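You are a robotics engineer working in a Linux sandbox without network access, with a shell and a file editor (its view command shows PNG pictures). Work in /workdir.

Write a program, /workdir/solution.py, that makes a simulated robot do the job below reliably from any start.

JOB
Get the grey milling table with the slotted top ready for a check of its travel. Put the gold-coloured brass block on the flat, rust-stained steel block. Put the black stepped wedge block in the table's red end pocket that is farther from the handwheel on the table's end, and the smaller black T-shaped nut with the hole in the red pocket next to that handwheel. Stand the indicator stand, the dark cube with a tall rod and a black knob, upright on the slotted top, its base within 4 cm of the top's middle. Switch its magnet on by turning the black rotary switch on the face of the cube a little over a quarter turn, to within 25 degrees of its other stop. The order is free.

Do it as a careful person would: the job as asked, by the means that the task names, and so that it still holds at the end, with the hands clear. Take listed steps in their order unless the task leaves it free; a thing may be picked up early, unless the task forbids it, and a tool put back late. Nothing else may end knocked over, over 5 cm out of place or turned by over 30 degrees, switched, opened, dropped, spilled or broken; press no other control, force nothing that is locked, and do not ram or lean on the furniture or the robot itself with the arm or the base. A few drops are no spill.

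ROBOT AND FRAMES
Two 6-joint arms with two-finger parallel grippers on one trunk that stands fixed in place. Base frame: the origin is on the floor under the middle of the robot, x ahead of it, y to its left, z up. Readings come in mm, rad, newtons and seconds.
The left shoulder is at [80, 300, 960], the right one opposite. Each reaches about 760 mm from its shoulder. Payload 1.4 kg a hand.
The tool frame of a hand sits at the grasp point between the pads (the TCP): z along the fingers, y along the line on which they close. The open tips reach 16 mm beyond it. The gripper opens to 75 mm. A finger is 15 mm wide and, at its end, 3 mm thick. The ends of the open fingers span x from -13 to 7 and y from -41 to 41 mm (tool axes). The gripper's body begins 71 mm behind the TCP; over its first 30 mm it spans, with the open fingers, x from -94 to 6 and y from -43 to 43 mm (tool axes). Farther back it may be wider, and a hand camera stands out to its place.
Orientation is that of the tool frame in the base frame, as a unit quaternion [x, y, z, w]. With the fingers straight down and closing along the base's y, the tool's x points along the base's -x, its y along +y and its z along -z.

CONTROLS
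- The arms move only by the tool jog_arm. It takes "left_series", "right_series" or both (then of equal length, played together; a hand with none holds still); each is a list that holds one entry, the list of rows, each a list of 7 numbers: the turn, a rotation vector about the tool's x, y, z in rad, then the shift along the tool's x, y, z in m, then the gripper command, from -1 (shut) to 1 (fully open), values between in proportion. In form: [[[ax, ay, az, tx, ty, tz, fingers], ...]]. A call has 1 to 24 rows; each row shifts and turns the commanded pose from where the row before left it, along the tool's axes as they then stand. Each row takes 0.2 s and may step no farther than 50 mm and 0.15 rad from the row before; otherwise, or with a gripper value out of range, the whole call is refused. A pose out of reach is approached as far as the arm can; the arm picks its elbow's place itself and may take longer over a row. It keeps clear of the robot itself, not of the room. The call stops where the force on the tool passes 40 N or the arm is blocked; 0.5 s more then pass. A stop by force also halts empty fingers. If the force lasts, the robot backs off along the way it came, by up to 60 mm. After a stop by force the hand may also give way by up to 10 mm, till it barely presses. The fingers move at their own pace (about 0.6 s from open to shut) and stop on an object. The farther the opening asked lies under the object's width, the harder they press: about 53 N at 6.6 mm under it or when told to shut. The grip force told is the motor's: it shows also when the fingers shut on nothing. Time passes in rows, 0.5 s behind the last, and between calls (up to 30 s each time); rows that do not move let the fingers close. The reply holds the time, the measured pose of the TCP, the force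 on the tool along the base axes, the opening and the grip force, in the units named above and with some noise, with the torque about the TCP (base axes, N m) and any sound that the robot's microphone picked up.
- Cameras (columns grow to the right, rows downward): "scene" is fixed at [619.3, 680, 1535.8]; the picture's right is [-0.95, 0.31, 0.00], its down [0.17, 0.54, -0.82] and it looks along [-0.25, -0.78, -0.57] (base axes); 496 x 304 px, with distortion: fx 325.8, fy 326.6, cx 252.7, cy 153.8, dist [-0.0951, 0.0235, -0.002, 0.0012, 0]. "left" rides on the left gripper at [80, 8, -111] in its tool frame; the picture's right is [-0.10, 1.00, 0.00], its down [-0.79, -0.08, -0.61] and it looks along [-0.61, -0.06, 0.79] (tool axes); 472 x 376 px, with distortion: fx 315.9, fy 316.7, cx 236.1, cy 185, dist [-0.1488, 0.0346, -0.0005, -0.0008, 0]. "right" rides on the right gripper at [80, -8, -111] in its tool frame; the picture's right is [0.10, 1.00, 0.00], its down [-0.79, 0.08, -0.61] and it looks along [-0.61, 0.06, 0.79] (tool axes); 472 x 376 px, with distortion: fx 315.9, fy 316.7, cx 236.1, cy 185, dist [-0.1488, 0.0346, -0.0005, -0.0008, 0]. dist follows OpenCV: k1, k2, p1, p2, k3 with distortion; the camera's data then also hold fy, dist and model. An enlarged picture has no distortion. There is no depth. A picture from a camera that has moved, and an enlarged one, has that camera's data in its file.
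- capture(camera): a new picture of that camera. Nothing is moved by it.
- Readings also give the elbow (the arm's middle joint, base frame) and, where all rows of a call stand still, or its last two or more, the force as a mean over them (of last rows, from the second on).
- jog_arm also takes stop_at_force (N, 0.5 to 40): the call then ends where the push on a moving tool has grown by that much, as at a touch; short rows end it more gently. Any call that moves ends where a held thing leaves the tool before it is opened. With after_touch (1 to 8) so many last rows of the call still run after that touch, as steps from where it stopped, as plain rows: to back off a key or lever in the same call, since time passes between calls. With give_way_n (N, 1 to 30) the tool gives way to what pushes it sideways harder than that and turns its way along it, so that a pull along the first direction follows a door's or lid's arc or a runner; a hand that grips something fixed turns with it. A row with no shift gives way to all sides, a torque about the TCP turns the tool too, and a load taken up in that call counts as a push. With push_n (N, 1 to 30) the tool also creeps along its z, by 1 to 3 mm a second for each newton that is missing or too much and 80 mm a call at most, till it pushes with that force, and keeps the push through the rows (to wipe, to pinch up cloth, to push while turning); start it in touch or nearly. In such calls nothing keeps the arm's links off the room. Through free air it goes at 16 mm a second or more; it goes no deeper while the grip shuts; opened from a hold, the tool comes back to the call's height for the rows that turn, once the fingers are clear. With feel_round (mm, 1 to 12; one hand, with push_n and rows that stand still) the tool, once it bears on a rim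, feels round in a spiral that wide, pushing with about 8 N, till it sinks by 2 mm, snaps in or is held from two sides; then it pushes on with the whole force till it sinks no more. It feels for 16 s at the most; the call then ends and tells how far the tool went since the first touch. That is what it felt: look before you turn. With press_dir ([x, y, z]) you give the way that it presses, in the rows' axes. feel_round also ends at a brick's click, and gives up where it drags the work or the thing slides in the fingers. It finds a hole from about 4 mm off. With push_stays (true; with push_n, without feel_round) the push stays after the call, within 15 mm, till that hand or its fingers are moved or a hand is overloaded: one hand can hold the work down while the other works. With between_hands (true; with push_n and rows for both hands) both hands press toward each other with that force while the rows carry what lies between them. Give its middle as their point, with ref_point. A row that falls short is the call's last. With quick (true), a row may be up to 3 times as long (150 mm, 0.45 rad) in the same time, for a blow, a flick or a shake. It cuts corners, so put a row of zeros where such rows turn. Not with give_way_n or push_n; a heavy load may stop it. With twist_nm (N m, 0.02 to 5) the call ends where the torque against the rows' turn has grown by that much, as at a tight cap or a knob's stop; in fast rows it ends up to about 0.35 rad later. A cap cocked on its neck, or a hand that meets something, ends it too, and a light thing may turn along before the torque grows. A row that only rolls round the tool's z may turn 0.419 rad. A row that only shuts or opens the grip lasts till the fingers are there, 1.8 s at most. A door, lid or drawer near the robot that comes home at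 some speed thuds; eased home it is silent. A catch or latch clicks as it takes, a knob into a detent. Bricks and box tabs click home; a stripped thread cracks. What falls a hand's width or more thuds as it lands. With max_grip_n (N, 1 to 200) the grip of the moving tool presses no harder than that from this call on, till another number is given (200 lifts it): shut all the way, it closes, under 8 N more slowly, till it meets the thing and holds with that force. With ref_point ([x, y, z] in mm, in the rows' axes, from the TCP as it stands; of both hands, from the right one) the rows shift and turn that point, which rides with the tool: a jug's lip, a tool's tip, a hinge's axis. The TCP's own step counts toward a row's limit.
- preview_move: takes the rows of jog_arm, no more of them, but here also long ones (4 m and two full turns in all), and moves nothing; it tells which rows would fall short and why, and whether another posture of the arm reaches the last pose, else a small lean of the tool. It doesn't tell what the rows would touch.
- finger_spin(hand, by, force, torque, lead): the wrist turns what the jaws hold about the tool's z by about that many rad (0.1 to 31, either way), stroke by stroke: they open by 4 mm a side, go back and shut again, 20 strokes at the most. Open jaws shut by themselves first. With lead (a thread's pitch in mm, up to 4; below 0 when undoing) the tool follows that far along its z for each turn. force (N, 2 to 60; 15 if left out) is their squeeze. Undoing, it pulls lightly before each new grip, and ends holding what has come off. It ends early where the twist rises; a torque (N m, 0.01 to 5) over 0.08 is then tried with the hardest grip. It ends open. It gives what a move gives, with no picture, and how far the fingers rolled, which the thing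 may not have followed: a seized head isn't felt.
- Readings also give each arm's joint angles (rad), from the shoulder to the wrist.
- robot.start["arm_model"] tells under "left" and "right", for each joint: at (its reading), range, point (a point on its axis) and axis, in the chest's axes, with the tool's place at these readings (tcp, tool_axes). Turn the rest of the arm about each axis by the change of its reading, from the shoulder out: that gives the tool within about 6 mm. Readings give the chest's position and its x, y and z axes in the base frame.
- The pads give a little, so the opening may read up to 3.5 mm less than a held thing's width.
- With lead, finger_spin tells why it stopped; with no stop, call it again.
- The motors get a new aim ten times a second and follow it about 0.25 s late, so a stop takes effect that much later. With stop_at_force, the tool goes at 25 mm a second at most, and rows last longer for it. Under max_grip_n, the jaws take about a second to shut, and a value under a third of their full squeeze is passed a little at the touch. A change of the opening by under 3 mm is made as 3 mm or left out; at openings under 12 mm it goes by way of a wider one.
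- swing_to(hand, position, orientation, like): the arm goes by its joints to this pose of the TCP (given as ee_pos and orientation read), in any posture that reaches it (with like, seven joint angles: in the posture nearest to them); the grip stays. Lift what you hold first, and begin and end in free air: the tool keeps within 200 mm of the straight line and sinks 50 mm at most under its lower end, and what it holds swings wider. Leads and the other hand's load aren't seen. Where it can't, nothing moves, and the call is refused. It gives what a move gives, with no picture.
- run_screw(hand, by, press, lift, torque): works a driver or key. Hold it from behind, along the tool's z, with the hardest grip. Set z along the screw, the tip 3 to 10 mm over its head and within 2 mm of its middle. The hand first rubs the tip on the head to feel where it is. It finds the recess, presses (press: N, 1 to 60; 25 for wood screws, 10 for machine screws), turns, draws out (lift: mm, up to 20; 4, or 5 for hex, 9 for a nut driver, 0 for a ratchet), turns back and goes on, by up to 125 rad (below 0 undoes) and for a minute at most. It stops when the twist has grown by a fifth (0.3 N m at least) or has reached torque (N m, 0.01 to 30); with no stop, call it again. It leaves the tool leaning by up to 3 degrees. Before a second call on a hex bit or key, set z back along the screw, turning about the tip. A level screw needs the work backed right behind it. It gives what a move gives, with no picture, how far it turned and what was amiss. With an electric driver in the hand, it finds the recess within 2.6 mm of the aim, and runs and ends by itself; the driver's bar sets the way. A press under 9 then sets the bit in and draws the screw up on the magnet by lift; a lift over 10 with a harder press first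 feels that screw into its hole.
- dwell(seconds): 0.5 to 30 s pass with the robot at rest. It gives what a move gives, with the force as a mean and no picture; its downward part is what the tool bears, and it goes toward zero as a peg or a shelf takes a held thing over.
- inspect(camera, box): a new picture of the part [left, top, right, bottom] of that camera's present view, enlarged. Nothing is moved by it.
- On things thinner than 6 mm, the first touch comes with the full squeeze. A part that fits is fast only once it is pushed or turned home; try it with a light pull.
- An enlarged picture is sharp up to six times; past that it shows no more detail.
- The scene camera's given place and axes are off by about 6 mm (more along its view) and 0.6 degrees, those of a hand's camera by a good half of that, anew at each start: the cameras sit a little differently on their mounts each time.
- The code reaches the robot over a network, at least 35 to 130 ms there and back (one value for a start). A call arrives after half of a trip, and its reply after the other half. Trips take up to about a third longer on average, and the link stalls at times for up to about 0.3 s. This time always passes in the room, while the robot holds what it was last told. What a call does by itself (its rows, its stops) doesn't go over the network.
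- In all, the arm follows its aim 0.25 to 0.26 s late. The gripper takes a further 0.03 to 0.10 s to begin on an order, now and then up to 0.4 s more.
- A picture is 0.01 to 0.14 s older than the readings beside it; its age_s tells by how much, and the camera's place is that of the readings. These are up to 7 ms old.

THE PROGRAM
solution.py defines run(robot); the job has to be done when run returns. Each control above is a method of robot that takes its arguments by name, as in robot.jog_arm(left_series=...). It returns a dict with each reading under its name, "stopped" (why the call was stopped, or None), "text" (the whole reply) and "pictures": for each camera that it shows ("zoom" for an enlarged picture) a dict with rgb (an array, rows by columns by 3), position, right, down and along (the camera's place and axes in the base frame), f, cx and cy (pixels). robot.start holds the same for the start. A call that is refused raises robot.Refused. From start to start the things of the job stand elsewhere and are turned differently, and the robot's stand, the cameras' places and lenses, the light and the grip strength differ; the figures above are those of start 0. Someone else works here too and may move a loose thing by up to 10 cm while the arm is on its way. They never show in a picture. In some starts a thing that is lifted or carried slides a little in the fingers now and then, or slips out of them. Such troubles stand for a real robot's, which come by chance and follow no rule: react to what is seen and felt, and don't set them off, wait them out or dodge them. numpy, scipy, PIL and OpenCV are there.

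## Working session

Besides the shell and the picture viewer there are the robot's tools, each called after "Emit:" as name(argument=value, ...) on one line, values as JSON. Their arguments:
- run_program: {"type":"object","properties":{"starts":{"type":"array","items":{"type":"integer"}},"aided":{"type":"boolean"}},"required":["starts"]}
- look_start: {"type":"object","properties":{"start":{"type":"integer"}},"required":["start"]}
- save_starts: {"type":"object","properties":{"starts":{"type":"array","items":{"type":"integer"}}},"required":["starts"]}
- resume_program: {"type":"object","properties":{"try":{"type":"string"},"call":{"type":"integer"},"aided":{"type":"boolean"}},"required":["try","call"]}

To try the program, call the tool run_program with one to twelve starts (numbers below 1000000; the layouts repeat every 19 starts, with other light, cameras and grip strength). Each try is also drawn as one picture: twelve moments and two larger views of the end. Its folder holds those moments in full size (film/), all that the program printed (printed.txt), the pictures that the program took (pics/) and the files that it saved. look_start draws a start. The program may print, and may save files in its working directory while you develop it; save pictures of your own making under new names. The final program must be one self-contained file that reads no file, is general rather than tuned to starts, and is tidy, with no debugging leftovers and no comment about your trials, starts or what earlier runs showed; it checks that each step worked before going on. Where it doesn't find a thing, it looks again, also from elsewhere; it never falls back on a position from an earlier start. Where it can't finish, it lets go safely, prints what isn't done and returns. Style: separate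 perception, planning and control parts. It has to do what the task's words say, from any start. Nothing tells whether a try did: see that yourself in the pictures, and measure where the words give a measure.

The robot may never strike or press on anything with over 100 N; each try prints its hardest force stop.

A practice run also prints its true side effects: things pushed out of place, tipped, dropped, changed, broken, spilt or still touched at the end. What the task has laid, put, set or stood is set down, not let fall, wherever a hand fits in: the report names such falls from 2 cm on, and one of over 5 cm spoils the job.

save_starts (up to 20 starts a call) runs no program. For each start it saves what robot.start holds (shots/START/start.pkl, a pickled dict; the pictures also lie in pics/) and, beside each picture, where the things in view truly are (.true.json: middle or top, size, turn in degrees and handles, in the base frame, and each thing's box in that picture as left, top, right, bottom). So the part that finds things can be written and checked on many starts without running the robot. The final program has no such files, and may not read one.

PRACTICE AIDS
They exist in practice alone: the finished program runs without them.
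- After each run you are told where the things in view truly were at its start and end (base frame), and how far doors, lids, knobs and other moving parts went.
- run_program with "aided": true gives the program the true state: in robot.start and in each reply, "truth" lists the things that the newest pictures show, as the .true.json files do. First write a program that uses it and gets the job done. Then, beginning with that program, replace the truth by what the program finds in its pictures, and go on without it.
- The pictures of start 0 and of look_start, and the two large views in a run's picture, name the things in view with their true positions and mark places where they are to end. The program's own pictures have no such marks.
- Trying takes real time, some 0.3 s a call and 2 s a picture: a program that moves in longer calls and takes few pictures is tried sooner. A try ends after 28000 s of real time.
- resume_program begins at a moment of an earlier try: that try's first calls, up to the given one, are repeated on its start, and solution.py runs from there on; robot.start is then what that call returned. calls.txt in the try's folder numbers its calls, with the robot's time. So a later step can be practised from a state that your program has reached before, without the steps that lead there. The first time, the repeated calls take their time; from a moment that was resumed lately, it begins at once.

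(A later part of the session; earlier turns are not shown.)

```bash
cd /workdir; cat > dump.py <<'E'
import json,pickle,sys
import numpy as np
for s in range(19):
    t=json.load(open(f'shots/{s}/pics/000_scene.true.json'))['things']
    st=pickle.load(open(f'shots/{s}/start.pkl','rb'))
    p=st['pictures']['scene']
    print('==',s,'cam',p['position'],p['along'],p['f'],p['rgb'].shape,'chest',st['chest position'],st['chest axes'][0], st['left_ee_pos'], st['right_ee_pos'])
    for x in t:
        if x['name'] in ('front handwheel grip','left wing screw','right wing screw'): continue
        print('   %-26s'%x['name'],x.get('centre',x.get('top')),x.get('size',''),x.get('yaw',''),x.get('axis',''),x.get('pivot',''),x.get('now',''),x.get('shut_open',''))
E
python3 dump.py
```

```text
== 0 cam [ 619.3  680.  1535.8] [-0.2539 -0.7844 -0.5659] 325.8 (304, 496, 3) chest [0.0, 0.1, 959.9] [1.0, 0.0, 0.0] [306.3, 299.9, 884.9] [306.4, -299.8, 884.4]
   brass block                [500.0, -30.0, 990.0] [25.0, 50.0, 25.0] -90.0    
   steel block                [430.0, 170.0, 890.0] [70.0, 50.0, 20.0] -90.0    
   step block                 [500.0, -130.0, 992.0] [32.0, 25.0, 30.0] -88.0    
   left red pocket            [529.0, 70.0, 961.0] [32.0, 140.0] -90.0    
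   T-slot nut                 [500.0, -220.0, 984.0] [22.0, 18.0, 14.0] -90.0    
   right red pocket           [528.0, -318.0, 961.0] [32.0, 140.0] -90.0    
   magnetic indicator stand   [550.0, 230.0, 992.0] [48.0, 60.0, 225.0] -90.0    
   slotted table top          [529.0, -128.0, 977.0] [340.0, 160.0] -90.0    
   magnet switch              [514.0, 229.0, 906.0]   [1.0, 0.0, 0.0] [520.0, 230.0, 906.0] 0.0 [0.0, 100.0]
   front handwheel            [361.0, -114.0, 911.0]   [1.0, 0.0, 0.0] [388.0, -114.0, 911.0] -1.4 [0.0, 360.0]
   end handwheel              [528.0, -403.0, 954.0]   [0.0, 1.0, 0.0] [528.0, -376.0, 954.0] 0.4 [0.0, 360.0]
   cross slide table          [507.0, -120.0, 905.0] [268.0, 237.0, 50.0] -90.0    
   stand arm                  [563.0, 234.0, 985.0]   [0.0, 0.0, 1.0] [550.0, 230.0, 1012.0] -0.0 [0.0, 360.0]
== 1 cam [ 673.9  481.  1775.5] [-0.2492 -0.5159 -0.8196] 310.6 (304, 496, 3) chest [0.1, 0.2, 959.9] [1.0, 0.0, 0.0] [397.3, 301.6, 884.9] [306.3, -299.5, 884.6]
   brass block                [550.0, 20.0, 990.0] [25.0, 50.0, 25.0] -90.0    
   steel block                [480.0, 220.0, 890.0] [70.0, 50.0, 20.0] -90.0    
   step block                 [550.0, -80.0, 992.0] [32.0, 25.0, 30.0] -88.0    
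   left red pocket            [579.0, 120.0, 961.0] [32.0, 140.0] -90.0    
   T-slot nut                 [550.0, -170.0, 984.0] [22.0, 18.0, 14.0] -90.0    
   right red pocket           [578.0, -268.0, 961.0] [32.0, 140.0] -90.0    
   magnetic indicator stand   [600.0, 280.0, 992.0] [48.0, 60.0, 225.0] -90.0    
   slotted table top          [579.0, -78.0, 977.0] [340.0, 160.0] -90.0    
   magnet switch              [564.0, 279.0, 906.0]   [1.0, 0.0, 0.0] [570.0, 280.0, 906.0] 0.0 [0.0, 100.0]
   stand arm                  [613.0, 284.0, 985.0]   [0.0, 0.0, 1.0] [600.0, 280.0, 1012.0] -0.0 [0.0, 360.0]
   stand clamp                [600.0, 280.0, 1012.0]   [0.0, 0.0, 1.0]  -0.0 [-10.0, 75.0]
   clamp knob                 [602.0, 251.0, 1012.0]   [0.0, 1.0, 0.0] [602.0, 260.0, 1012.0] 180.0 [0.0, 180.0]
   front handwheel            [411.0, -64.0, 911.0]   [1.0, 0.0, 0.0] [438.0, -64.0, 911.0] -1.4 [0.0, 360.0]
   end handwheel              [578.0, -353.0, 954.0]   [0.0, 1.0, 0.0] [578.0, -326.0, 954.0] 0.4 [0.0, 360.0]
== 2 cam [ 943.2 -492.3 1735.3] [-0.4656  0.3998 -0.7896] 293.5 (304, 496, 3) chest [0.0, 0.1, 959.9] [1.0, 0.0, 0.0] [398.4, 299.5, 885.0] [298.8, -246.3, 884.1]
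   brass block                [637.0, -167.0, 990.0] [25.0, 50.0, 25.0] -28.0    
   steel block                [453.0, 83.0, 890.0] [70.0, 50.0, 20.0] 162.0    
   step block                 [551.0, -260.0, 992.0] [32.0, 25.0, 30.0] -128.0    
   left red pocket            [578.0, -81.0, 961.0] [32.0, 140.0] -90.0    
   T-slot nut                 [549.0, -412.0, 984.0] [22.0, 18.0, 14.0] 37.0    
   right red pocket           [578.0, -469.0, 961.0] [32.0, 140.0] -90.0    
   magnetic indicator stand   [582.0, 148.0, 992.0] [48.0, 60.0, 225.0] -31.0    
   slotted table top          [578.0, -278.0, 977.0] [340.0, 160.0] -90.0    
   magnet switch              [564.0, 117.0, 906.0]   [0.52, 0.85, 0.0] [566.0, 122.0, 906.0] 0.0 [0.0, 100.0]
   front handwheel            [411.0, -264.0, 911.0]   [1.0, 0.0, 0.0] [438.0, -264.0, 911.0] -1.6 [0.0, 360.0]
   stand arm                  [586.0, 161.0, 985.0]   [0.0, 0.0, 1.0] [582.0, 148.0, 1012.0] -0.0 [0.0, 360.0]
   cross slide table          [556.0, -270.0, 905.0] [268.0, 237.0, 50.0] -90.0    
   stand clamp                [582.0, 148.0, 1012.0]   [0.0, 0.0, 1.0]  -0.0 [-10.0, 75.0]
   saddle                     [578.0, -270.0, 931.0]   [1.0, 0.0, 0.0]  -0.0 [-25.0, 75.0]
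   slotted table              [578.0, -287.0, 960.0]   [0.0, -1.0, 0.0]  -0.0 [-95.0, 115.0]
== 3 cam [ 674.3  446.  1754.7] [-0.2842 -0.5256 -0.8018] 307.5 (304, 496, 3) chest [-0.0, 0.1, 959.9] [1.0, 0.0, 0.0] [306.2, 300.0, 884.3] [305.3, -299.3, 884.0]
   brass block                [498.0, 21.0, 990.0] [25.0, 50.0, 25.0] 12.0    
   steel block                [429.0, 276.0, 890.0] [70.0, 50.0, 20.0] -94.0    
   step block                 [504.0, -98.0, 992.0] [32.0, 25.0, 30.0] -84.0    
   left red pocket            [529.0, 70.0, 961.0] [32.0, 140.0] -90.0    
   T-slot nut                 [456.0, -206.0, 984.0] [22.0, 18.0, 14.0] -23.0    
   right red pocket           [528.0, -318.0, 961.0] [32.0, 140.0] -90.0    
   magnetic indicator stand   [563.0, 152.0, 992.0] [48.0, 60.0, 225.0] -146.0    
   slotted table top          [528.0, -128.0, 977.0] [340.0, 160.0] -90.0    
   magnet switch              [543.0, 182.0, 906.0]   [0.55, -0.83, 0.0] [546.0, 177.0, 906.0] 0.0 [0.0, 100.0]
   front handwheel            [361.0, -114.0, 911.0]   [1.0, 0.0, 0.0] [388.0, -114.0, 911.0] -2.2 [0.0, 360.0]
   end handwheel              [528.0, -403.0, 954.0]   [0.0, 1.0, 0.0] [528.0, -376.0, 954.0] 0.4 [0.0, 360.0]
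   cross slide table          [507.0, -120.0, 905.0] [268.0, 237.0, 50.0] -90.0    
   slotted table              [528.0, -137.0, 960.0]   [0.0, -1.0, 0.0]  -0.0 [-95.0, 115.0]
== 4 cam [ 686.8  604.3 1539.5] [-0.3775 -0.7547 -0.5365] 372.9 (304, 496, 3) chest [0.0, -0.1, 959.9] [1.0, 0.0, 0.0] [305.1, 302.8, 1032.4] [238.9, -462.7, 1034.5]
   brass block                [430.0, -104.0, 990.0] [25.0, 50.0, 25.0] 86.0    
   steel block                [351.0, 53.0, 890.0] [70.0, 50.0, 20.0] -6.0    
   step block                 [506.0, -203.0, 992.0] [32.0, 25.0, 30.0] 120.0    
   left red pocket            [479.0, -31.0, 961.0] [32.0, 140.0] -90.0    
   T-slot nut                 [546.0, -299.0, 984.0] [22.0, 18.0, 14.0] 143.0    
   right red pocket           [478.0, -419.0, 961.0] [32.0, 140.0] -90.0    
   magnetic indicator stand   [453.0, 121.0, 992.0] [48.0, 60.0, 225.0] -102.0    
   slotted table top          [478.0, -228.0, 977.0] [340.0, 160.0] -90.0    
   magnet switch              [418.0, 128.0, 906.0]   [0.98, -0.21, 0.0] [423.0, 127.0, 906.0] 0.0 [0.0, 100.0]
   stand clamp                [453.0, 121.0, 1012.0]   [0.0, 0.0, 1.0]  -0.0 [-10.0, 75.0]
   stand arm                  [467.0, 122.0, 985.0]   [0.0, 0.0, 1.0] [453.0, 121.0, 1012.0] -0.0 [0.0, 360.0]
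   end handwheel              [478.0, -503.0, 954.0]   [0.0, 1.0, 0.0] [478.0, -476.0, 954.0] 0.6 [0.0, 360.0]
   clamp knob                 [449.0, 92.0, 1012.0]   [0.21, 0.98, 0.0] [451.0, 101.0, 1012.0] 180.0 [0.0, 180.0]
   front handwheel            [311.0, -214.0, 911.0]   [1.0, 0.0, 0.0] [338.0, -214.0, 911.0] -2.1 [0.0, 360.0]
   end handwheel grip         [496.0, -547.0, 927.0]   [0.0, -1.0, 0.0] [496.0, -514.0, 927.0] 0.1 [0.0, 360.0]
== 5 cam [ 178.7 -511.9 1706.3] [ 0.3022  0.5596 -0.7717] 278.4 (304, 496, 3) chest [0.2, -0.0, 959.9] [1.0, 0.0, 0.0] [305.9, 300.5, 884.6] [308.6, -299.1, 885.0]
   brass block                [600.0, 1.0, 990.0] [25.0, 50.0, 25.0] 151.0    
   steel block                [468.0, 202.0, 890.0] [70.0, 50.0, 20.0] 175.0    
   step block                 [606.0, -105.0, 992.0] [32.0, 25.0, 30.0] 20.0    
   left red pocket            [579.0, 119.0, 961.0] [32.0, 140.0] -90.0    
   T-slot nut                 [503.0, -192.0, 984.0] [22.0, 18.0, 14.0] 108.0    
   right red pocket           [579.0, -269.0, 961.0] [32.0, 140.0] -90.0    
   magnetic indicator stand   [523.0, 300.0, 992.0] [48.0, 60.0, 225.0] -85.0    
   slotted table top          [579.0, -78.0, 977.0] [340.0, 160.0] -90.0    
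   magnet switch              [487.0, 297.0, 906.0]   [1.0, 0.08, 0.0] [493.0, 298.0, 906.0] 0.0 [0.0, 100.0]
   stand arm                  [536.0, 305.0, 985.0]   [0.0, 0.0, 1.0] [523.0, 300.0, 1012.0] -0.0 [0.0, 360.0]
   clamp knob                 [527.0, 271.0, 1012.0]   [-0.08, 1.0, 0.0] [527.0, 280.0, 1012.0] 180.0 [0.0, 180.0]
   front handwheel            [412.0, -64.0, 911.0]   [1.0, 0.0, 0.0] [438.0, -64.0, 911.0] -2.5 [0.0, 360.0]
   end handwheel              [579.0, -353.0, 954.0]   [0.0, 1.0, 0.0] [579.0, -326.0, 954.0] 0.6 [0.0, 360.0]
   end handwheel grip         [597.0, -397.0, 927.0]   [0.0, -1.0, 0.0] [597.0, -364.0, 927.0] 0.4 [0.0, 360.0]
== 6 cam [ 635.8  521.6 1748.3] [-0.2322 -0.5508 -0.8017] 305.9 (304, 496, 3) chest [-0.0, -0.2, 960.1] [1.0, 0.0, 0.0] [305.5, 300.3, 885.4] [306.7, -298.7, 884.7]
   brass block                [470.0, 15.0, 990.0] [25.0, 50.0, 25.0] -75.0    
   steel block                [452.0, 308.0, 890.0] [70.0, 50.0, 20.0] 118.0    
   step block                 [504.0, -39.0, 992.0] [32.0, 25.0, 30.0] -49.0    
   left red pocket            [529.0, 119.0, 961.0] [32.0, 140.0] -90.0    
   T-slot nut                 [563.0, -184.0, 984.0] [22.0, 18.0, 14.0] -88.0    
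   right red pocket           [529.0, -269.0, 961.0] [32.0, 140.0] -90.0    
   magnetic indicator stand   [541.0, 196.0, 992.0] [48.0, 60.0, 225.0] -61.0    
   slotted table top          [529.0, -78.0, 977.0] [340.0, 160.0] -90.0    
   end handwheel              [528.0, -353.0, 954.0]   [0.0, 1.0, 0.0] [528.0, -326.0, 954.0] 0.5 [0.0, 360.0]
   front handwheel            [361.0, -64.0, 911.0]   [1.0, 0.0, 0.0] [388.0, -64.0, 911.0] -2.8 [0.0, 360.0]
   stand arm                  [551.0, 206.0, 985.0]   [0.0, 0.0, 1.0] [541.0, 196.0, 1012.0] -0.0 [0.0, 360.0]
   stand clamp                [541.0, 196.0, 1012.0]   [0.0, 0.0, 1.0]  -0.0 [-10.0, 75.0]
   cross slide table          [507.0, -70.0, 905.0] [268.0, 237.0, 50.0] -90.0    
   clamp knob                 [557.0, 172.0, 1012.0]   [-0.48, 0.88, 0.0] [552.0, 179.0, 1012.0] 180.0 [0.0, 180.0]
== 7 cam [ 145.3 -424.3 1750.6] [ 0.3801  0.4321 -0.8178] 285.4 (304, 496, 3) chest [-0.1, -0.1, 959.9] [1.0, 0.0, 0.0] [397.2, 301.9, 885.0] [305.3, -299.5, 883.9]
   brass block                [550.0, -30.0, 990.0] [25.0, 50.0, 25.0] -90.0    
   steel block                [480.0, 170.0, 890.0] [70.0, 50.0, 20.0] -90.0    
   step block                 [550.0, -130.0, 992.0] [32.0, 25.0, 30.0] -88.0    
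   left red pocket            [579.0, 70.0, 961.0] [32.0, 140.0] -90.0    
   T-slot nut                 [550.0, -220.0, 984.0] [22.0, 18.0, 14.0] -90.0    
   right red pocket           [578.0, -318.0, 961.0] [32.0, 140.0] -90.0    
   magnetic indicator stand   [600.0, 230.0, 992.0] [48.0, 60.0, 225.0] -90.0    
   slotted table top          [579.0, -128.0, 977.0] [340.0, 160.0] -90.0    
   magnet switch              [564.0, 229.0, 906.0]   [1.0, 0.0, 0.0] [570.0, 230.0, 906.0] 0.0 [0.0, 100.0]
   front handwheel            [411.0, -114.0, 911.0]   [1.0, 0.0, 0.0] [438.0, -114.0, 911.0] -1.4 [0.0, 360.0]
   stand clamp                [600.0, 230.0, 1012.0]   [0.0, 0.0, 1.0]  -0.0 [-10.0, 75.0]
   clamp knob                 [602.0, 201.0, 1012.0]   [0.0, 1.0, 0.0] [602.0, 210.0, 1012.0] 180.0 [0.0, 180.0]
   end handwheel              [578.0, -403.0, 954.0]   [0.0, 1.0, 0.0] [578.0, -376.0, 954.0] 0.4 [0.0, 360.0]
== 8 cam [ 773.5  568.7 1634.3] [-0.3314 -0.6576 -0.6766] 322.7 (304, 496, 3) chest [-0.1, 0.1, 960.1] [1.0, 0.0, 0.0] [398.2, 297.7, 885.0] [307.1, -300.4, 884.4]
   brass block                [623.0, -43.0, 990.0] [25.0, 50.0, 25.0] 115.0    
   steel block                [490.0, 202.0, 890.0] [70.0, 50.0, 20.0] -34.0    
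   step block                 [555.0, -171.0, 992.0] [32.0, 25.0, 30.0] -16.0    
   left red pocket            [578.0, 20.0, 961.0] [32.0, 140.0] -90.0    
   T-slot nut                 [602.0, -218.0, 984.0] [22.0, 18.0, 14.0] 33.0    
   right red pocket           [579.0, -368.0, 961.0] [32.0, 140.0] -90.0    
   magnetic indicator stand   [660.0, 188.0, 992.0] [48.0, 60.0, 225.0] -126.0    
   slotted table top          [579.0, -178.0, 977.0] [340.0, 160.0] -90.0    
   magnet switch              [630.0, 209.0, 906.0]   [0.81, -0.58, 0.0] [635.0, 206.0, 906.0] 0.0 [0.0, 100.0]
   front handwheel            [411.0, -164.0, 911.0]   [1.0, 0.0, 0.0] [438.0, -164.0, 911.0] -2.7 [0.0, 360.0]
   cross slide table          [557.0, -170.0, 905.0] [268.0, 237.0, 50.0] -90.0    
   slotted table              [579.0, -187.0, 960.0]   [0.0, -1.0, 0.0]  -0.0 [-95.0, 115.0]
   saddle                     [578.0, -170.0, 931.0]   [1.0, 0.0, 0.0]  -0.0 [-25.0, 75.0]
   clamp knob                 [645.0, 163.0, 1012.0]   [0.58, 0.81, 0.0] [650.0, 171.0, 1012.0] 180.0 [0.0, 180.0]
== 9 cam [1038.1  352.1 1578.9] [-0.6191 -0.4601 -0.6364] 374.0 (304, 496, 3) chest [-0.0, 0.1, 959.8] [1.0, 0.0, 0.0] [396.4, 299.2, 885.5] [304.7, -299.2, 883.9]
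   brass block                [602.0, -39.0, 990.0] [25.0, 50.0, 25.0] 65.0    
   steel block                [454.0, 108.0, 890.0] [70.0, 50.0, 20.0] -83.0    
   step block                 [603.0, -241.0, 992.0] [32.0, 25.0, 30.0] -108.0    
   left red pocket            [578.0, 19.0, 961.0] [32.0, 140.0] -90.0    
   T-slot nut                 [600.0, -318.0, 984.0] [22.0, 18.0, 14.0] 17.0    
   right red pocket           [578.0, -369.0, 961.0] [32.0, 140.0] -90.0    
   magnetic indicator stand   [614.0, 164.0, 992.0] [48.0, 60.0, 225.0] 39.0    
   slotted table top          [578.0, -178.0, 977.0] [340.0, 160.0] -90.0    
   magnet switch              [637.0, 136.0, 906.0]   [-0.63, 0.78, 0.0] [633.0, 140.0, 906.0] 0.0 [0.0, 100.0]
   front handwheel            [411.0, -164.0, 911.0]   [1.0, 0.0, 0.0] [438.0, -164.0, 911.0] -1.6 [0.0, 360.0]
   stand arm                  [603.0, 172.0, 985.0]   [0.0, 0.0, 1.0] [614.0, 164.0, 1012.0] -0.0 [0.0, 360.0]
   stand clamp                [614.0, 164.0, 1012.0]   [0.0, 0.0, 1.0]  -0.0 [-10.0, 75.0]
   cross slide table          [556.0, -170.0, 905.0] [268.0, 237.0, 50.0] -90.0    
   clamp knob                 [635.0, 184.0, 1012.0]   [-0.78, -0.63, 0.0] [628.0, 178.0, 1012.0] 180.0 [0.0, 180.0]
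   slotted table              [578.0, -187.0, 960.0]   [0.0, -1.0, 0.0]  -0.0 [-95.0, 115.0]
== 10 cam [ 108.5 -628.3 1535.5] [ 0.4385  0.6655 -0.604 ] 283.4 (304, 496, 3) chest [0.1, -0.0, 960.1] [1.0, 0.0, 0.0] [398.2, 300.9, 888.5] [307.1, -299.6, 884.7]
   brass block                [606.0, 83.0, 990.0] [25.0, 50.0, 25.0] -104.0    
   steel block                [461.0, 205.0, 890.0] [70.0, 50.0, 20.0] -5.0    
   step block                 [602.0, -63.0, 992.0] [32.0, 25.0, 30.0] -71.0    
   left red pocket            [579.0, 119.0, 961.0] [32.0, 140.0] -90.0    
   T-slot nut                 [603.0, -170.0, 984.0] [22.0, 18.0, 14.0] -79.0    
   right red pocket           [579.0, -269.0, 961.0] [32.0, 140.0] -90.0    
   magnetic indicator stand   [642.0, 342.0, 992.0] [48.0, 60.0, 225.0] -105.0    
   slotted table top          [579.0, -78.0, 977.0] [340.0, 160.0] -90.0    
   magnet switch              [607.0, 351.0, 906.0]   [0.96, -0.27, 0.0] [613.0, 350.0, 906.0] 0.0 [0.0, 100.0]
   clamp knob                 [636.0, 314.0, 1012.0]   [0.27, 0.96, 0.0] [639.0, 322.0, 1012.0] 180.0 [0.0, 180.0]
   end handwheel              [579.0, -353.0, 954.0]   [0.0, 1.0, 0.0] [579.0, -326.0, 954.0] 0.4 [0.0, 360.0]
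   end handwheel grip         [597.0, -397.0, 927.0]   [0.0, -1.0, 0.0] [597.0, -364.0, 927.0] 0.3 [0.0, 360.0]
   cross slide table          [557.0, -70.0, 905.0] [268.0, 237.0, 50.0] -90.0    
   slotted table              [579.0, -87.0, 960.0]   [0.0, -1.0, 0.0]  -0.0 [-95.0, 115.0]
   saddle                     [578.0, -70.0, 931.0]   [1.0, 0.0, 0.0]  -0.0 [-25.0, 75.0]
   aluminium block            [740.0, 545.0, 895.0] [40.0, 60.0, 30.0] -90.0    
== 11 cam [ 834.7  626.2 2039.4] [-0.322  -0.5992 -0.733 ] 382.1 (304, 496, 3) chest [-0.1, 0.1, 960.1] [1.0, 0.0, 0.0] [306.3, 301.9, 885.4] [292.7, -377.7, 884.6]
   brass block                [497.0, -172.0, 990.0] [25.0, 50.0, 25.0] 24.0    
   steel block                [430.0, 82.0, 890.0] [70.0, 50.0, 20.0] 40.0    
   step block                 [550.0, -292.0, 992.0] [32.0, 25.0, 30.0] 151.0    
   left red pocket            [529.0, -81.0, 961.0] [32.0, 140.0] -90.0    
   T-slot nut                 [463.0, -421.0, 984.0] [22.0, 18.0, 14.0] 75.0    
   right red pocket           [528.0, -469.0, 961.0] [32.0, 140.0] -90.0    
   magnetic indicator stand   [507.0, -36.0, 992.0] [48.0, 60.0, 225.0] -72.0    
   slotted table top          [529.0, -278.0, 977.0] [340.0, 160.0] -90.0    
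   front handwheel            [361.0, -264.0, 911.0]   [1.0, 0.0, 0.0] [388.0, -264.0, 911.0] -1.6 [0.0, 360.0]
   cross slide table          [507.0, -270.0, 905.0] [268.0, 237.0, 50.0] -90.0    
   saddle                     [528.0, -270.0, 931.0]   [1.0, 0.0, 0.0]  -0.0 [-25.0, 75.0]
   slotted table              [529.0, -287.0, 960.0]   [0.0, -1.0, 0.0]  -0.0 [-95.0, 115.0]
   end handwheel              [528.0, -554.0, 954.0]   [0.0, 1.0, 0.0] [528.0, -527.0, 954.0] 0.6 [0.0, 360.0]
   stand arm                  [519.0, -28.0, 985.0]   [0.0, 0.0, 1.0] [507.0, -36.0, 1012.0] 0.0 [0.0, 360.0]
   clamp knob                 [518.0, -63.0, 1012.0]   [-0.3, 0.95, 0.0] [515.0, -54.0, 1012.0] 180.0 [0.0, 180.0]
== 12 cam [ 106.5 -495.5 1765.8] [ 0.4384  0.4336 -0.7873] 338.1 (304, 496, 3) chest [-0.0, 0.1, 959.9] [1.0, 0.0, 0.0] [396.5, 302.8, 885.4] [298.6, -246.1, 884.1]
   brass block                [550.0, -130.0, 990.0] [25.0, 50.0, 25.0] -90.0    
   steel block                [480.0, 70.0, 890.0] [70.0, 50.0, 20.0] -90.0    
   step block                 [550.0, -230.0, 992.0] [32.0, 25.0, 30.0] -88.0    
   left red pocket            [579.0, -30.0, 961.0] [32.0, 140.0] -90.0    
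   T-slot nut                 [550.0, -320.0, 984.0] [22.0, 18.0, 14.0] -90.0    
   right red pocket           [578.0, -418.0, 961.0] [32.0, 140.0] -90.0    
   magnetic indicator stand   [600.0, 130.0, 992.0] [48.0, 60.0, 225.0] -90.0    
   slotted table top          [579.0, -228.0, 977.0] [340.0, 160.0] -90.0    
   magnet switch              [564.0, 129.0, 906.0]   [1.0, 0.0, 0.0] [570.0, 130.0, 906.0] 0.0 [0.0, 100.0]
   front handwheel            [411.0, -214.0, 911.0]   [1.0, 0.0, 0.0] [438.0, -214.0, 911.0] -1.4 [0.0, 360.0]
   cross slide table          [557.0, -220.0, 905.0] [268.0, 237.0, 50.0] -90.0    
   saddle                     [578.0, -220.0, 931.0]   [1.0, 0.0, 0.0]  -0.0 [-25.0, 75.0]
   slotted table              [579.0, -237.0, 960.0]   [0.0, -1.0, 0.0]  -0.0 [-95.0, 115.0]
   stand arm                  [613.0, 134.0, 985.0]   [0.0, 0.0, 1.0] [600.0, 130.0, 1012.0] -0.0 [0.0, 360.0]
== 13 cam [ 799.5  717.2 2017.8] [-0.313  -0.481  -0.8189] 382.1 (304, 496, 3) chest [-0.1, -0.1, 960.1] [1.0, 0.0, 0.0] [295.9, 244.7, 888.4] [291.2, -377.8, 883.8]
   brass block                [508.0, 73.0, 990.0] [25.0, 50.0, 25.0] -25.0    
   steel block                [364.0, 251.0, 890.0] [70.0, 50.0, 20.0] 49.0    
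   step block                 [499.0, -76.0, 992.0] [32.0, 25.0, 30.0] 95.0    
   left red pocket            [478.0, 120.0, 961.0] [32.0, 140.0] -90.0    
   T-slot nut                 [503.0, -229.0, 984.0] [22.0, 18.0, 14.0] -18.0    
   right red pocket           [479.0, -268.0, 961.0] [32.0, 140.0] -90.0    
   magnetic indicator stand   [542.0, 376.0, 992.0] [48.0, 60.0, 225.0] -111.0    
   slotted table top          [479.0, -78.0, 977.0] [340.0, 160.0] -90.0    
   magnet switch              [508.0, 388.0, 906.0]   [0.94, -0.35, 0.0] [513.0, 387.0, 906.0] 0.0 [0.0, 100.0]
   end handwheel              [479.0, -353.0, 954.0]   [0.0, 1.0, 0.0] [479.0, -326.0, 954.0] 0.5 [0.0, 360.0]
   side wing screw            [477.0, 79.0, 920.0]   [0.0, -1.0, 0.0] [477.0, 63.0, 920.0] 0.0 [0.0, 180.0]
   clamp knob                 [534.0, 348.0, 1012.0]   [0.35, 0.94, 0.0] [537.0, 357.0, 1012.0] 180.0 [0.0, 180.0]
   front handwheel            [311.0, -64.0, 911.0]   [1.0, 0.0, 0.0] [338.0, -64.0, 911.0] -2.4 [0.0, 360.0]
   stand clamp                [542.0, 376.0, 1012.0]   [0.0, 0.0, 1.0]  -0.0 [-10.0, 75.0]
   stand arm                  [556.0, 375.0, 985.0]   [0.0, 0.0, 1.0] [542.0, 376.0, 1012.0] -0.0 [0.0, 360.0]
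== 14 cam [ 859.9  514.9 1632.4] [-0.3857 -0.6405 -0.6641] 312.4 (304, 496, 3) chest [0.1, -0.0, 960.0] [1.0, 0.0, 0.0] [400.3, 297.7, 891.8] [300.1, -246.0, 884.5]
   brass block                [571.0, -67.0, 990.0] [25.0, 50.0, 25.0] -91.0    
   steel block                [458.0, 107.0, 890.0] [70.0, 50.0, 20.0] -102.0    
   step block                 [549.0, -219.0, 992.0] [32.0, 25.0, 30.0] 171.0    
   left red pocket            [579.0, -31.0, 961.0] [32.0, 140.0] -90.0    
   T-slot nut                 [507.0, -274.0, 984.0] [22.0, 18.0, 14.0] -37.0    
   right red pocket           [578.0, -419.0, 961.0] [32.0, 140.0] -90.0    
   magnetic indicator stand   [685.0, 131.0, 992.0] [48.0, 60.0, 225.0] 108.0    
   slotted table top          [578.0, -228.0, 977.0] [340.0, 160.0] -90.0    
   magnet switch              [719.0, 143.0, 906.0]   [-0.95, -0.31, 0.0] [714.0, 141.0, 906.0] 0.0 [0.0, 100.0]
   front handwheel            [411.0, -214.0, 911.0]   [1.0, 0.0, 0.0] [438.0, -214.0, 911.0] -2.5 [0.0, 360.0]
   cross slide table          [557.0, -220.0, 905.0] [268.0, 237.0, 50.0] -90.0    
   saddle                     [578.0, -220.0, 931.0]   [1.0, 0.0, 0.0]  -0.0 [-25.0, 75.0]
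   slotted table              [578.0, -237.0, 960.0]   [0.0, -1.0, 0.0]  -0.0 [-95.0, 115.0]
   clamp knob                 [674.0, 158.0, 1012.0]   [0.31, -0.95, 0.0] [677.0, 149.0, 1012.0] 180.0 [0.0, 180.0]
   stand arm                  [674.0, 123.0, 985.0]   [0.0, 0.0, 1.0] [685.0, 131.0, 1012.0] -0.0 [0.0, 360.0]
== 15 cam [ 667.5 -485.2 1747.4] [-0.2149  0.5616 -0.799 ] 285.7 (304, 496, 3) chest [0.1, 0.1, 959.9] [1.0, 0.0, 0.0] [304.7, 302.4, 884.9] [303.1, -300.1, 884.6]
   brass block                [503.0, 52.0, 990.0] [25.0, 50.0, 25.0] 96.0    
   steel block                [485.0, 272.0, 890.0] [70.0, 50.0, 20.0] 166.0    
   step block                 [555.0, -69.0, 992.0] [32.0, 25.0, 30.0] 62.0    
   left red pocket            [529.0, 120.0, 961.0] [32.0, 140.0] -90.0    
   T-slot nut                 [547.0, -231.0, 984.0] [22.0, 18.0, 14.0] 161.0    
   right red pocket           [529.0, -268.0, 961.0] [32.0, 140.0] -90.0    
   magnetic indicator stand   [591.0, 382.0, 992.0] [48.0, 60.0, 225.0] -43.0    
   slotted table top          [529.0, -78.0, 977.0] [340.0, 160.0] -90.0    
   magnet switch              [567.0, 355.0, 906.0]   [0.68, 0.73, 0.0] [570.0, 360.0, 906.0] 0.0 [0.0, 100.0]
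   end handwheel              [529.0, -353.0, 954.0]   [0.0, 1.0, 0.0] [529.0, -326.0, 954.0] 0.4 [0.0, 360.0]
   front handwheel            [361.0, -64.0, 911.0]   [1.0, 0.0, 0.0] [388.0, -64.0, 911.0] -1.8 [0.0, 360.0]
   end handwheel grip         [546.0, -397.0, 927.0]   [0.0, -1.0, 0.0] [546.0, -364.0, 927.0] -0.0 [0.0, 360.0]
   cross slide table          [507.0, -70.0, 905.0] [268.0, 237.0, 50.0] -90.0    
   slotted table              [529.0, -87.0, 960.0]   [0.0, -1.0, 0.0]  -0.0 [-95.0, 115.0]
== 16 cam [ 953.5 -271.  1775.8] [-0.4671  0.3227 -0.8232] 349.4 (304, 496, 3) chest [0.0, -0.0, 960.0] [1.0, 0.0, 0.0] [398.6, 301.2, 888.5] [306.8, -298.9, 884.9]
   brass block                [607.0, 33.0, 990.0] [25.0, 50.0, 25.0] 103.0    
   steel block                [490.0, 334.0, 890.0] [70.0, 50.0, 20.0] 134.0    
   step block                 [550.0, -82.0, 992.0] [32.0, 25.0, 30.0] -91.0    
   left red pocket            [578.0, 120.0, 961.0] [32.0, 140.0] -90.0    
   T-slot nut                 [510.0, -175.0, 984.0] [22.0, 18.0, 14.0] 97.0    
   right red pocket           [578.0, -268.0, 961.0] [32.0, 140.0] -90.0    
   magnetic indicator stand   [669.0, 314.0, 992.0] [48.0, 60.0, 225.0] -44.0    
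   slotted table top          [578.0, -78.0, 977.0] [340.0, 160.0] -90.0    
   magnet switch              [644.0, 288.0, 906.0]   [0.69, 0.72, 0.0] [648.0, 292.0, 906.0] 0.0 [0.0, 100.0]
   front handwheel            [411.0, -64.0, 911.0]   [1.0, 0.0, 0.0] [438.0, -64.0, 911.0] -1.4 [0.0, 360.0]
   end handwheel              [578.0, -353.0, 954.0]   [0.0, 1.0, 0.0] [578.0, -326.0, 954.0] 0.5 [0.0, 360.0]
   stand arm                  [675.0, 326.0, 985.0]   [0.0, 0.0, 1.0] [669.0, 314.0, 1012.0] -0.0 [0.0, 360.0]
   stand clamp                [669.0, 314.0, 1012.0]   [0.0, 0.0, 1.0]  -0.0 [-10.0, 75.0]
   end handwheel grip         [596.0, -397.0, 927.0]   [0.0, -1.0, 0.0] [596.0, -364.0, 927.0] -0.0 [0.0, 360.0]
   clamp knob                 [691.0, 295.0, 1012.0]   [-0.72, 0.69, 0.0] [685.0, 302.0, 1012.0] 180.0 [0.0, 180.0]
== 17 cam [ 559.7  522.2 1735.6] [-0.1236 -0.616  -0.778 ] 315.7 (304, 496, 3) chest [-0.0, -0.2, 960.0] [1.0, 0.0, 0.0] [398.2, 297.8, 886.5] [303.0, -300.4, 884.4]
   brass block                [550.0, -30.0, 990.0] [25.0, 50.0, 25.0] -90.0    
   steel block                [480.0, 170.0, 890.0] [70.0, 50.0, 20.0] -90.0    
   step block                 [550.0, -130.0, 992.0] [32.0, 25.0, 30.0] -88.0    
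   left red pocket            [579.0, 70.0, 961.0] [32.0, 140.0] -90.0    
   T-slot nut                 [550.0, -220.0, 984.0] [22.0, 18.0, 14.0] -90.0    
   right red pocket           [578.0, -318.0, 961.0] [32.0, 140.0] -90.0    
   magnetic indicator stand   [600.0, 230.0, 992.0] [48.0, 60.0, 225.0] -90.0    
   slotted table top          [579.0, -128.0, 977.0] [340.0, 160.0] -90.0    
   magnet switch              [564.0, 229.0, 906.0]   [1.0, 0.0, 0.0] [570.0, 230.0, 906.0] 0.0 [0.0, 100.0]
   front handwheel            [411.0, -114.0, 911.0]   [1.0, 0.0, 0.0] [438.0, -114.0, 911.0] -1.4 [0.0, 360.0]
   stand arm                  [613.0, 234.0, 985.0]   [0.0, 0.0, 1.0] [600.0, 230.0, 1012.0] -0.0 [0.0, 360.0]
   stand clamp                [600.0, 230.0, 1012.0]   [0.0, 0.0, 1.0]  -0.0 [-10.0, 75.0]
   clamp knob                 [602.0, 201.0, 1012.0]   [0.0, 1.0, 0.0] [602.0, 210.0, 1012.0] 180.0 [0.0, 180.0]
== 18 cam [ 157.   363.1 1777.2] [ 0.3808 -0.4794 -0.7907] 329.6 (304, 496, 3) chest [0.1, 0.0, 960.0] [1.0, 0.0, 0.0] [397.3, 300.2, 885.2] [305.7, -298.8, 884.5]
   brass block                [550.0, -80.0, 990.0] [25.0, 50.0, 25.0] -90.0    
   steel block                [480.0, 120.0, 890.0] [70.0, 50.0, 20.0] -90.0    
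   step block                 [550.0, -180.0, 992.0] [32.0, 25.0, 30.0] -88.0    
   left red pocket            [579.0, 20.0, 961.0] [32.0, 140.0] -90.0    
   T-slot nut                 [550.0, -270.0, 984.0] [22.0, 18.0, 14.0] -90.0    
   right red pocket           [578.0, -368.0, 961.0] [32.0, 140.0] -90.0    
   magnetic indicator stand   [600.0, 180.0, 992.0] [48.0, 60.0, 225.0] -90.0    
   slotted table top          [579.0, -178.0, 977.0] [340.0, 160.0] -90.0    
   magnet switch              [564.0, 179.0, 906.0]   [1.0, 0.0, 0.0] [570.0, 180.0, 906.0] 0.0 [0.0, 100.0]
   front handwheel            [411.0, -164.0, 911.0]   [1.0, 0.0, 0.0] [438.0, -164.0, 911.0] -1.4 [0.0, 360.0]
   stand arm                  [613.0, 184.0, 985.0]   [0.0, 0.0, 1.0] [600.0, 180.0, 1012.0] -0.0 [0.0, 360.0]
   stand clamp                [600.0, 180.0, 1012.0]   [0.0, 0.0, 1.0]  -0.0 [-10.0, 75.0]
   clamp knob                 [602.0, 151.0, 1012.0]   [0.0, 1.0, 0.0] [602.0, 160.0, 1012.0] 180.0 [0.0, 180.0]
```

```bash
cd /workdir; mkdir -p v; python3 -c "
import cv2,numpy as np
ims=[cv2.imread(f'shots/{s}/pics/000_scene.png') for s in range(19)]
print([i.shape for i in ims])
H=max(i.shape[0] for i in ims);W=max(i.shape[1] for i in ims)
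def pad(i,s):
    o=np.zeros((H,W,3),np.uint8);o[:i.shape[0],:i.shape[1]]=i;cv2.putText(o,str(s),(5,20),0,0.7,(0,255,255),2);return o
ims=[pad(i,s) for s,i in enumerate(ims)]+[np.zeros((H,W,3),np.uint8)]*5
cv2.imwrite('v/m0.png',np.vstack([np.hstack(ims[r*3:r*3+3]) for r in range(3)]))
cv2.imwrite('v/m1.png',np.vstack([np.hstack(ims[9+r*3:9+r*3+3]) for r in range(4)]))
"
```

```text
[(304, 496, 3), (304, 496, 3), (304, 496, 3), (304, 496, 3), (304, 496, 3), (304, 496, 3), (304, 496, 3), (304, 496, 3), (304, 496, 3), (304, 496, 3), (304, 496, 3), (304, 496, 3), (304, 496, 3), (304, 496, 3), (304, 496, 3), (304, 496, 3), (304, 496, 3), (304, 496, 3), (304, 496, 3)]
```

View /workdir/v/m0.png

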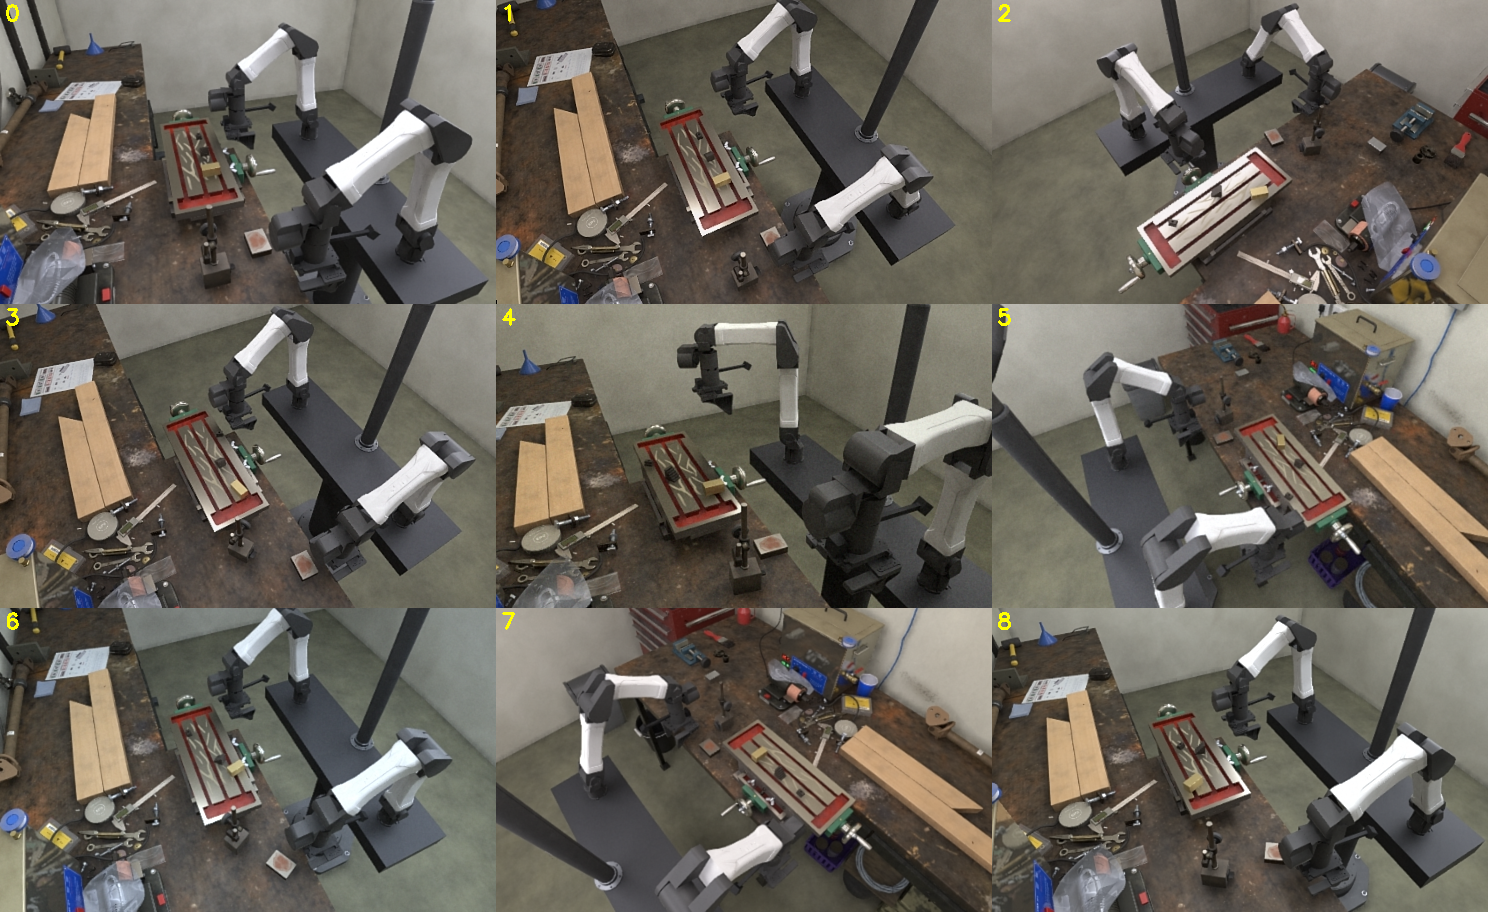

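View /workdir/v/m1.png

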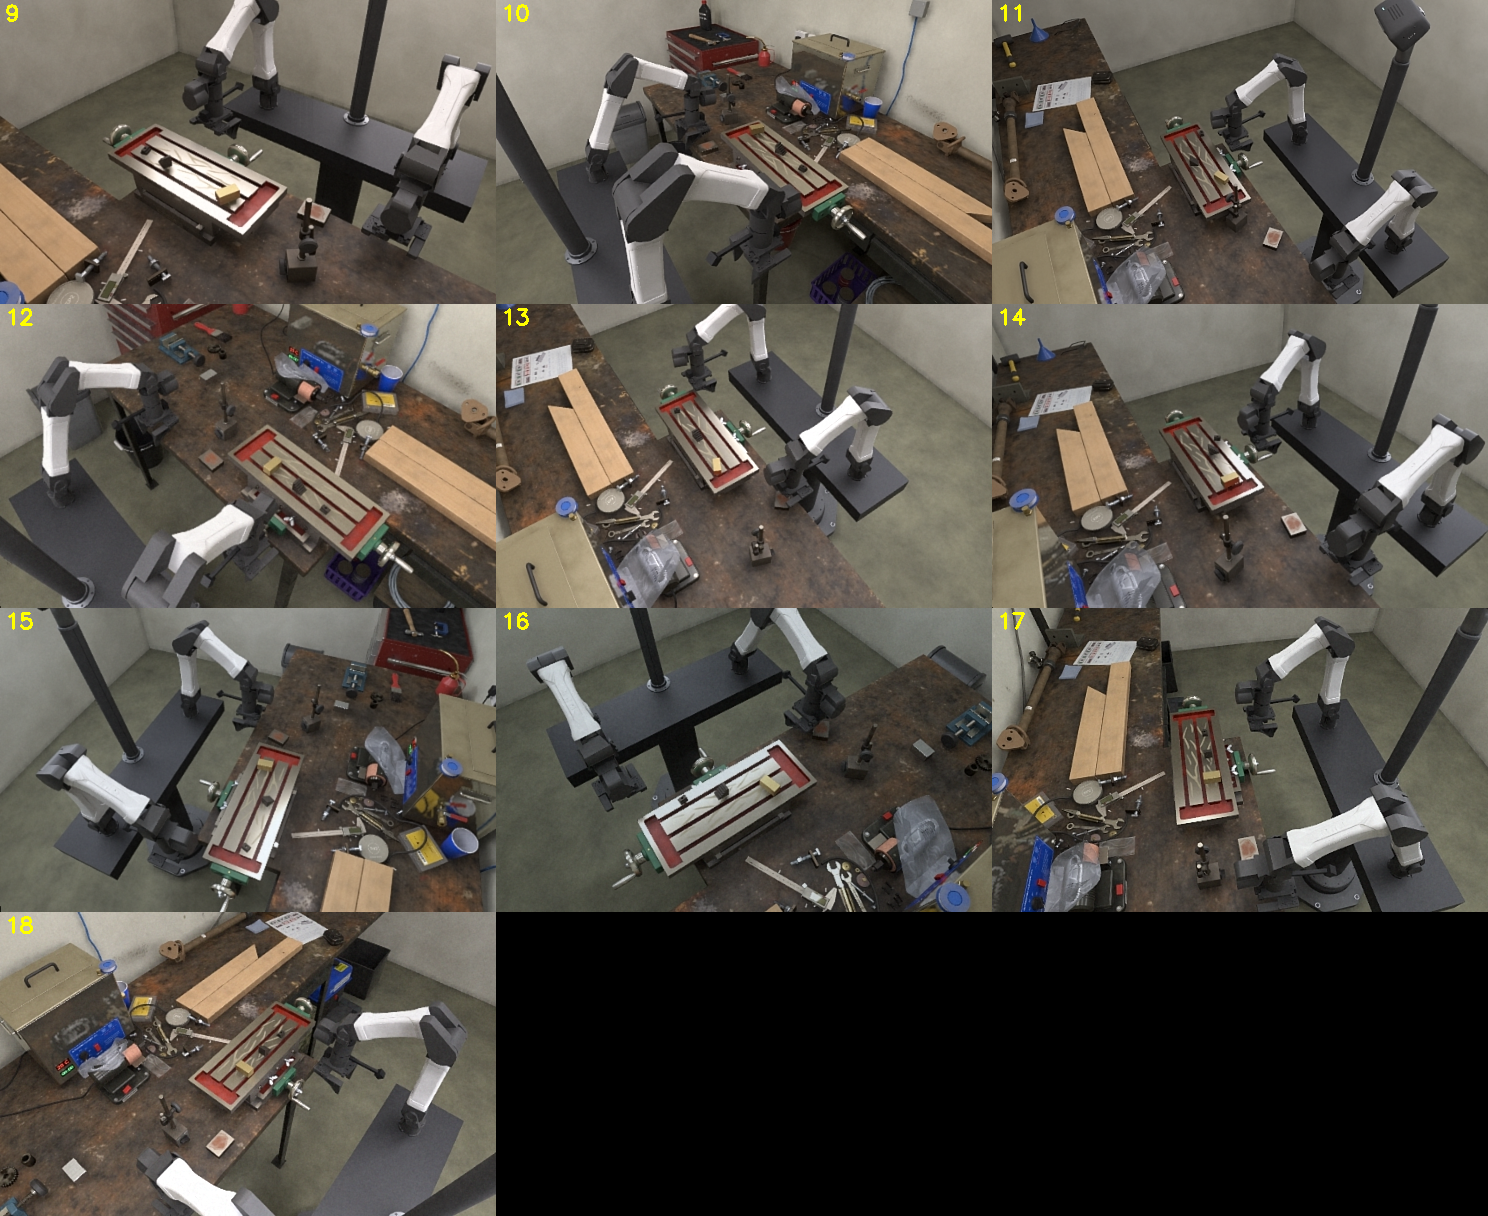

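```bash
cd /workdir; cat > solution.py <<'E'
import numpy as np, cv2, pickle
def run(robot):
    s=robot.start
    print(s.keys())
    T=s['truth']
    print(type(T)); print(T if not isinstance(T,list) else [t['name'] for t in T])
    things={t['name']:t for t in (T if isinstance(T,list) else T['things'])}
    out={}
    for n in ['brass block','steel block','step block','T-slot nut','magnetic indicator stand','magnet switch']:
        if n not in things: continue
        b=things[n]['box']
        cx,cy=(b[0]+b[2])/2,(b[1]+b[3])/2
        h=max(25,(b[3]-b[1])/2+6); w=h*496/304
        r=robot.inspect(camera='scene',box=[cx-w,cy-h,cx+w,cy+h])
        print(n,r['text'], r.keys())
        p=r['pictures']['zoom']
        print({k:(v if k!='rgb' else v.shape) for k,v in p.items()})
    print([m for m in dir(robot) if not m.startswith('_')])
E
```

```text
(no output)
```

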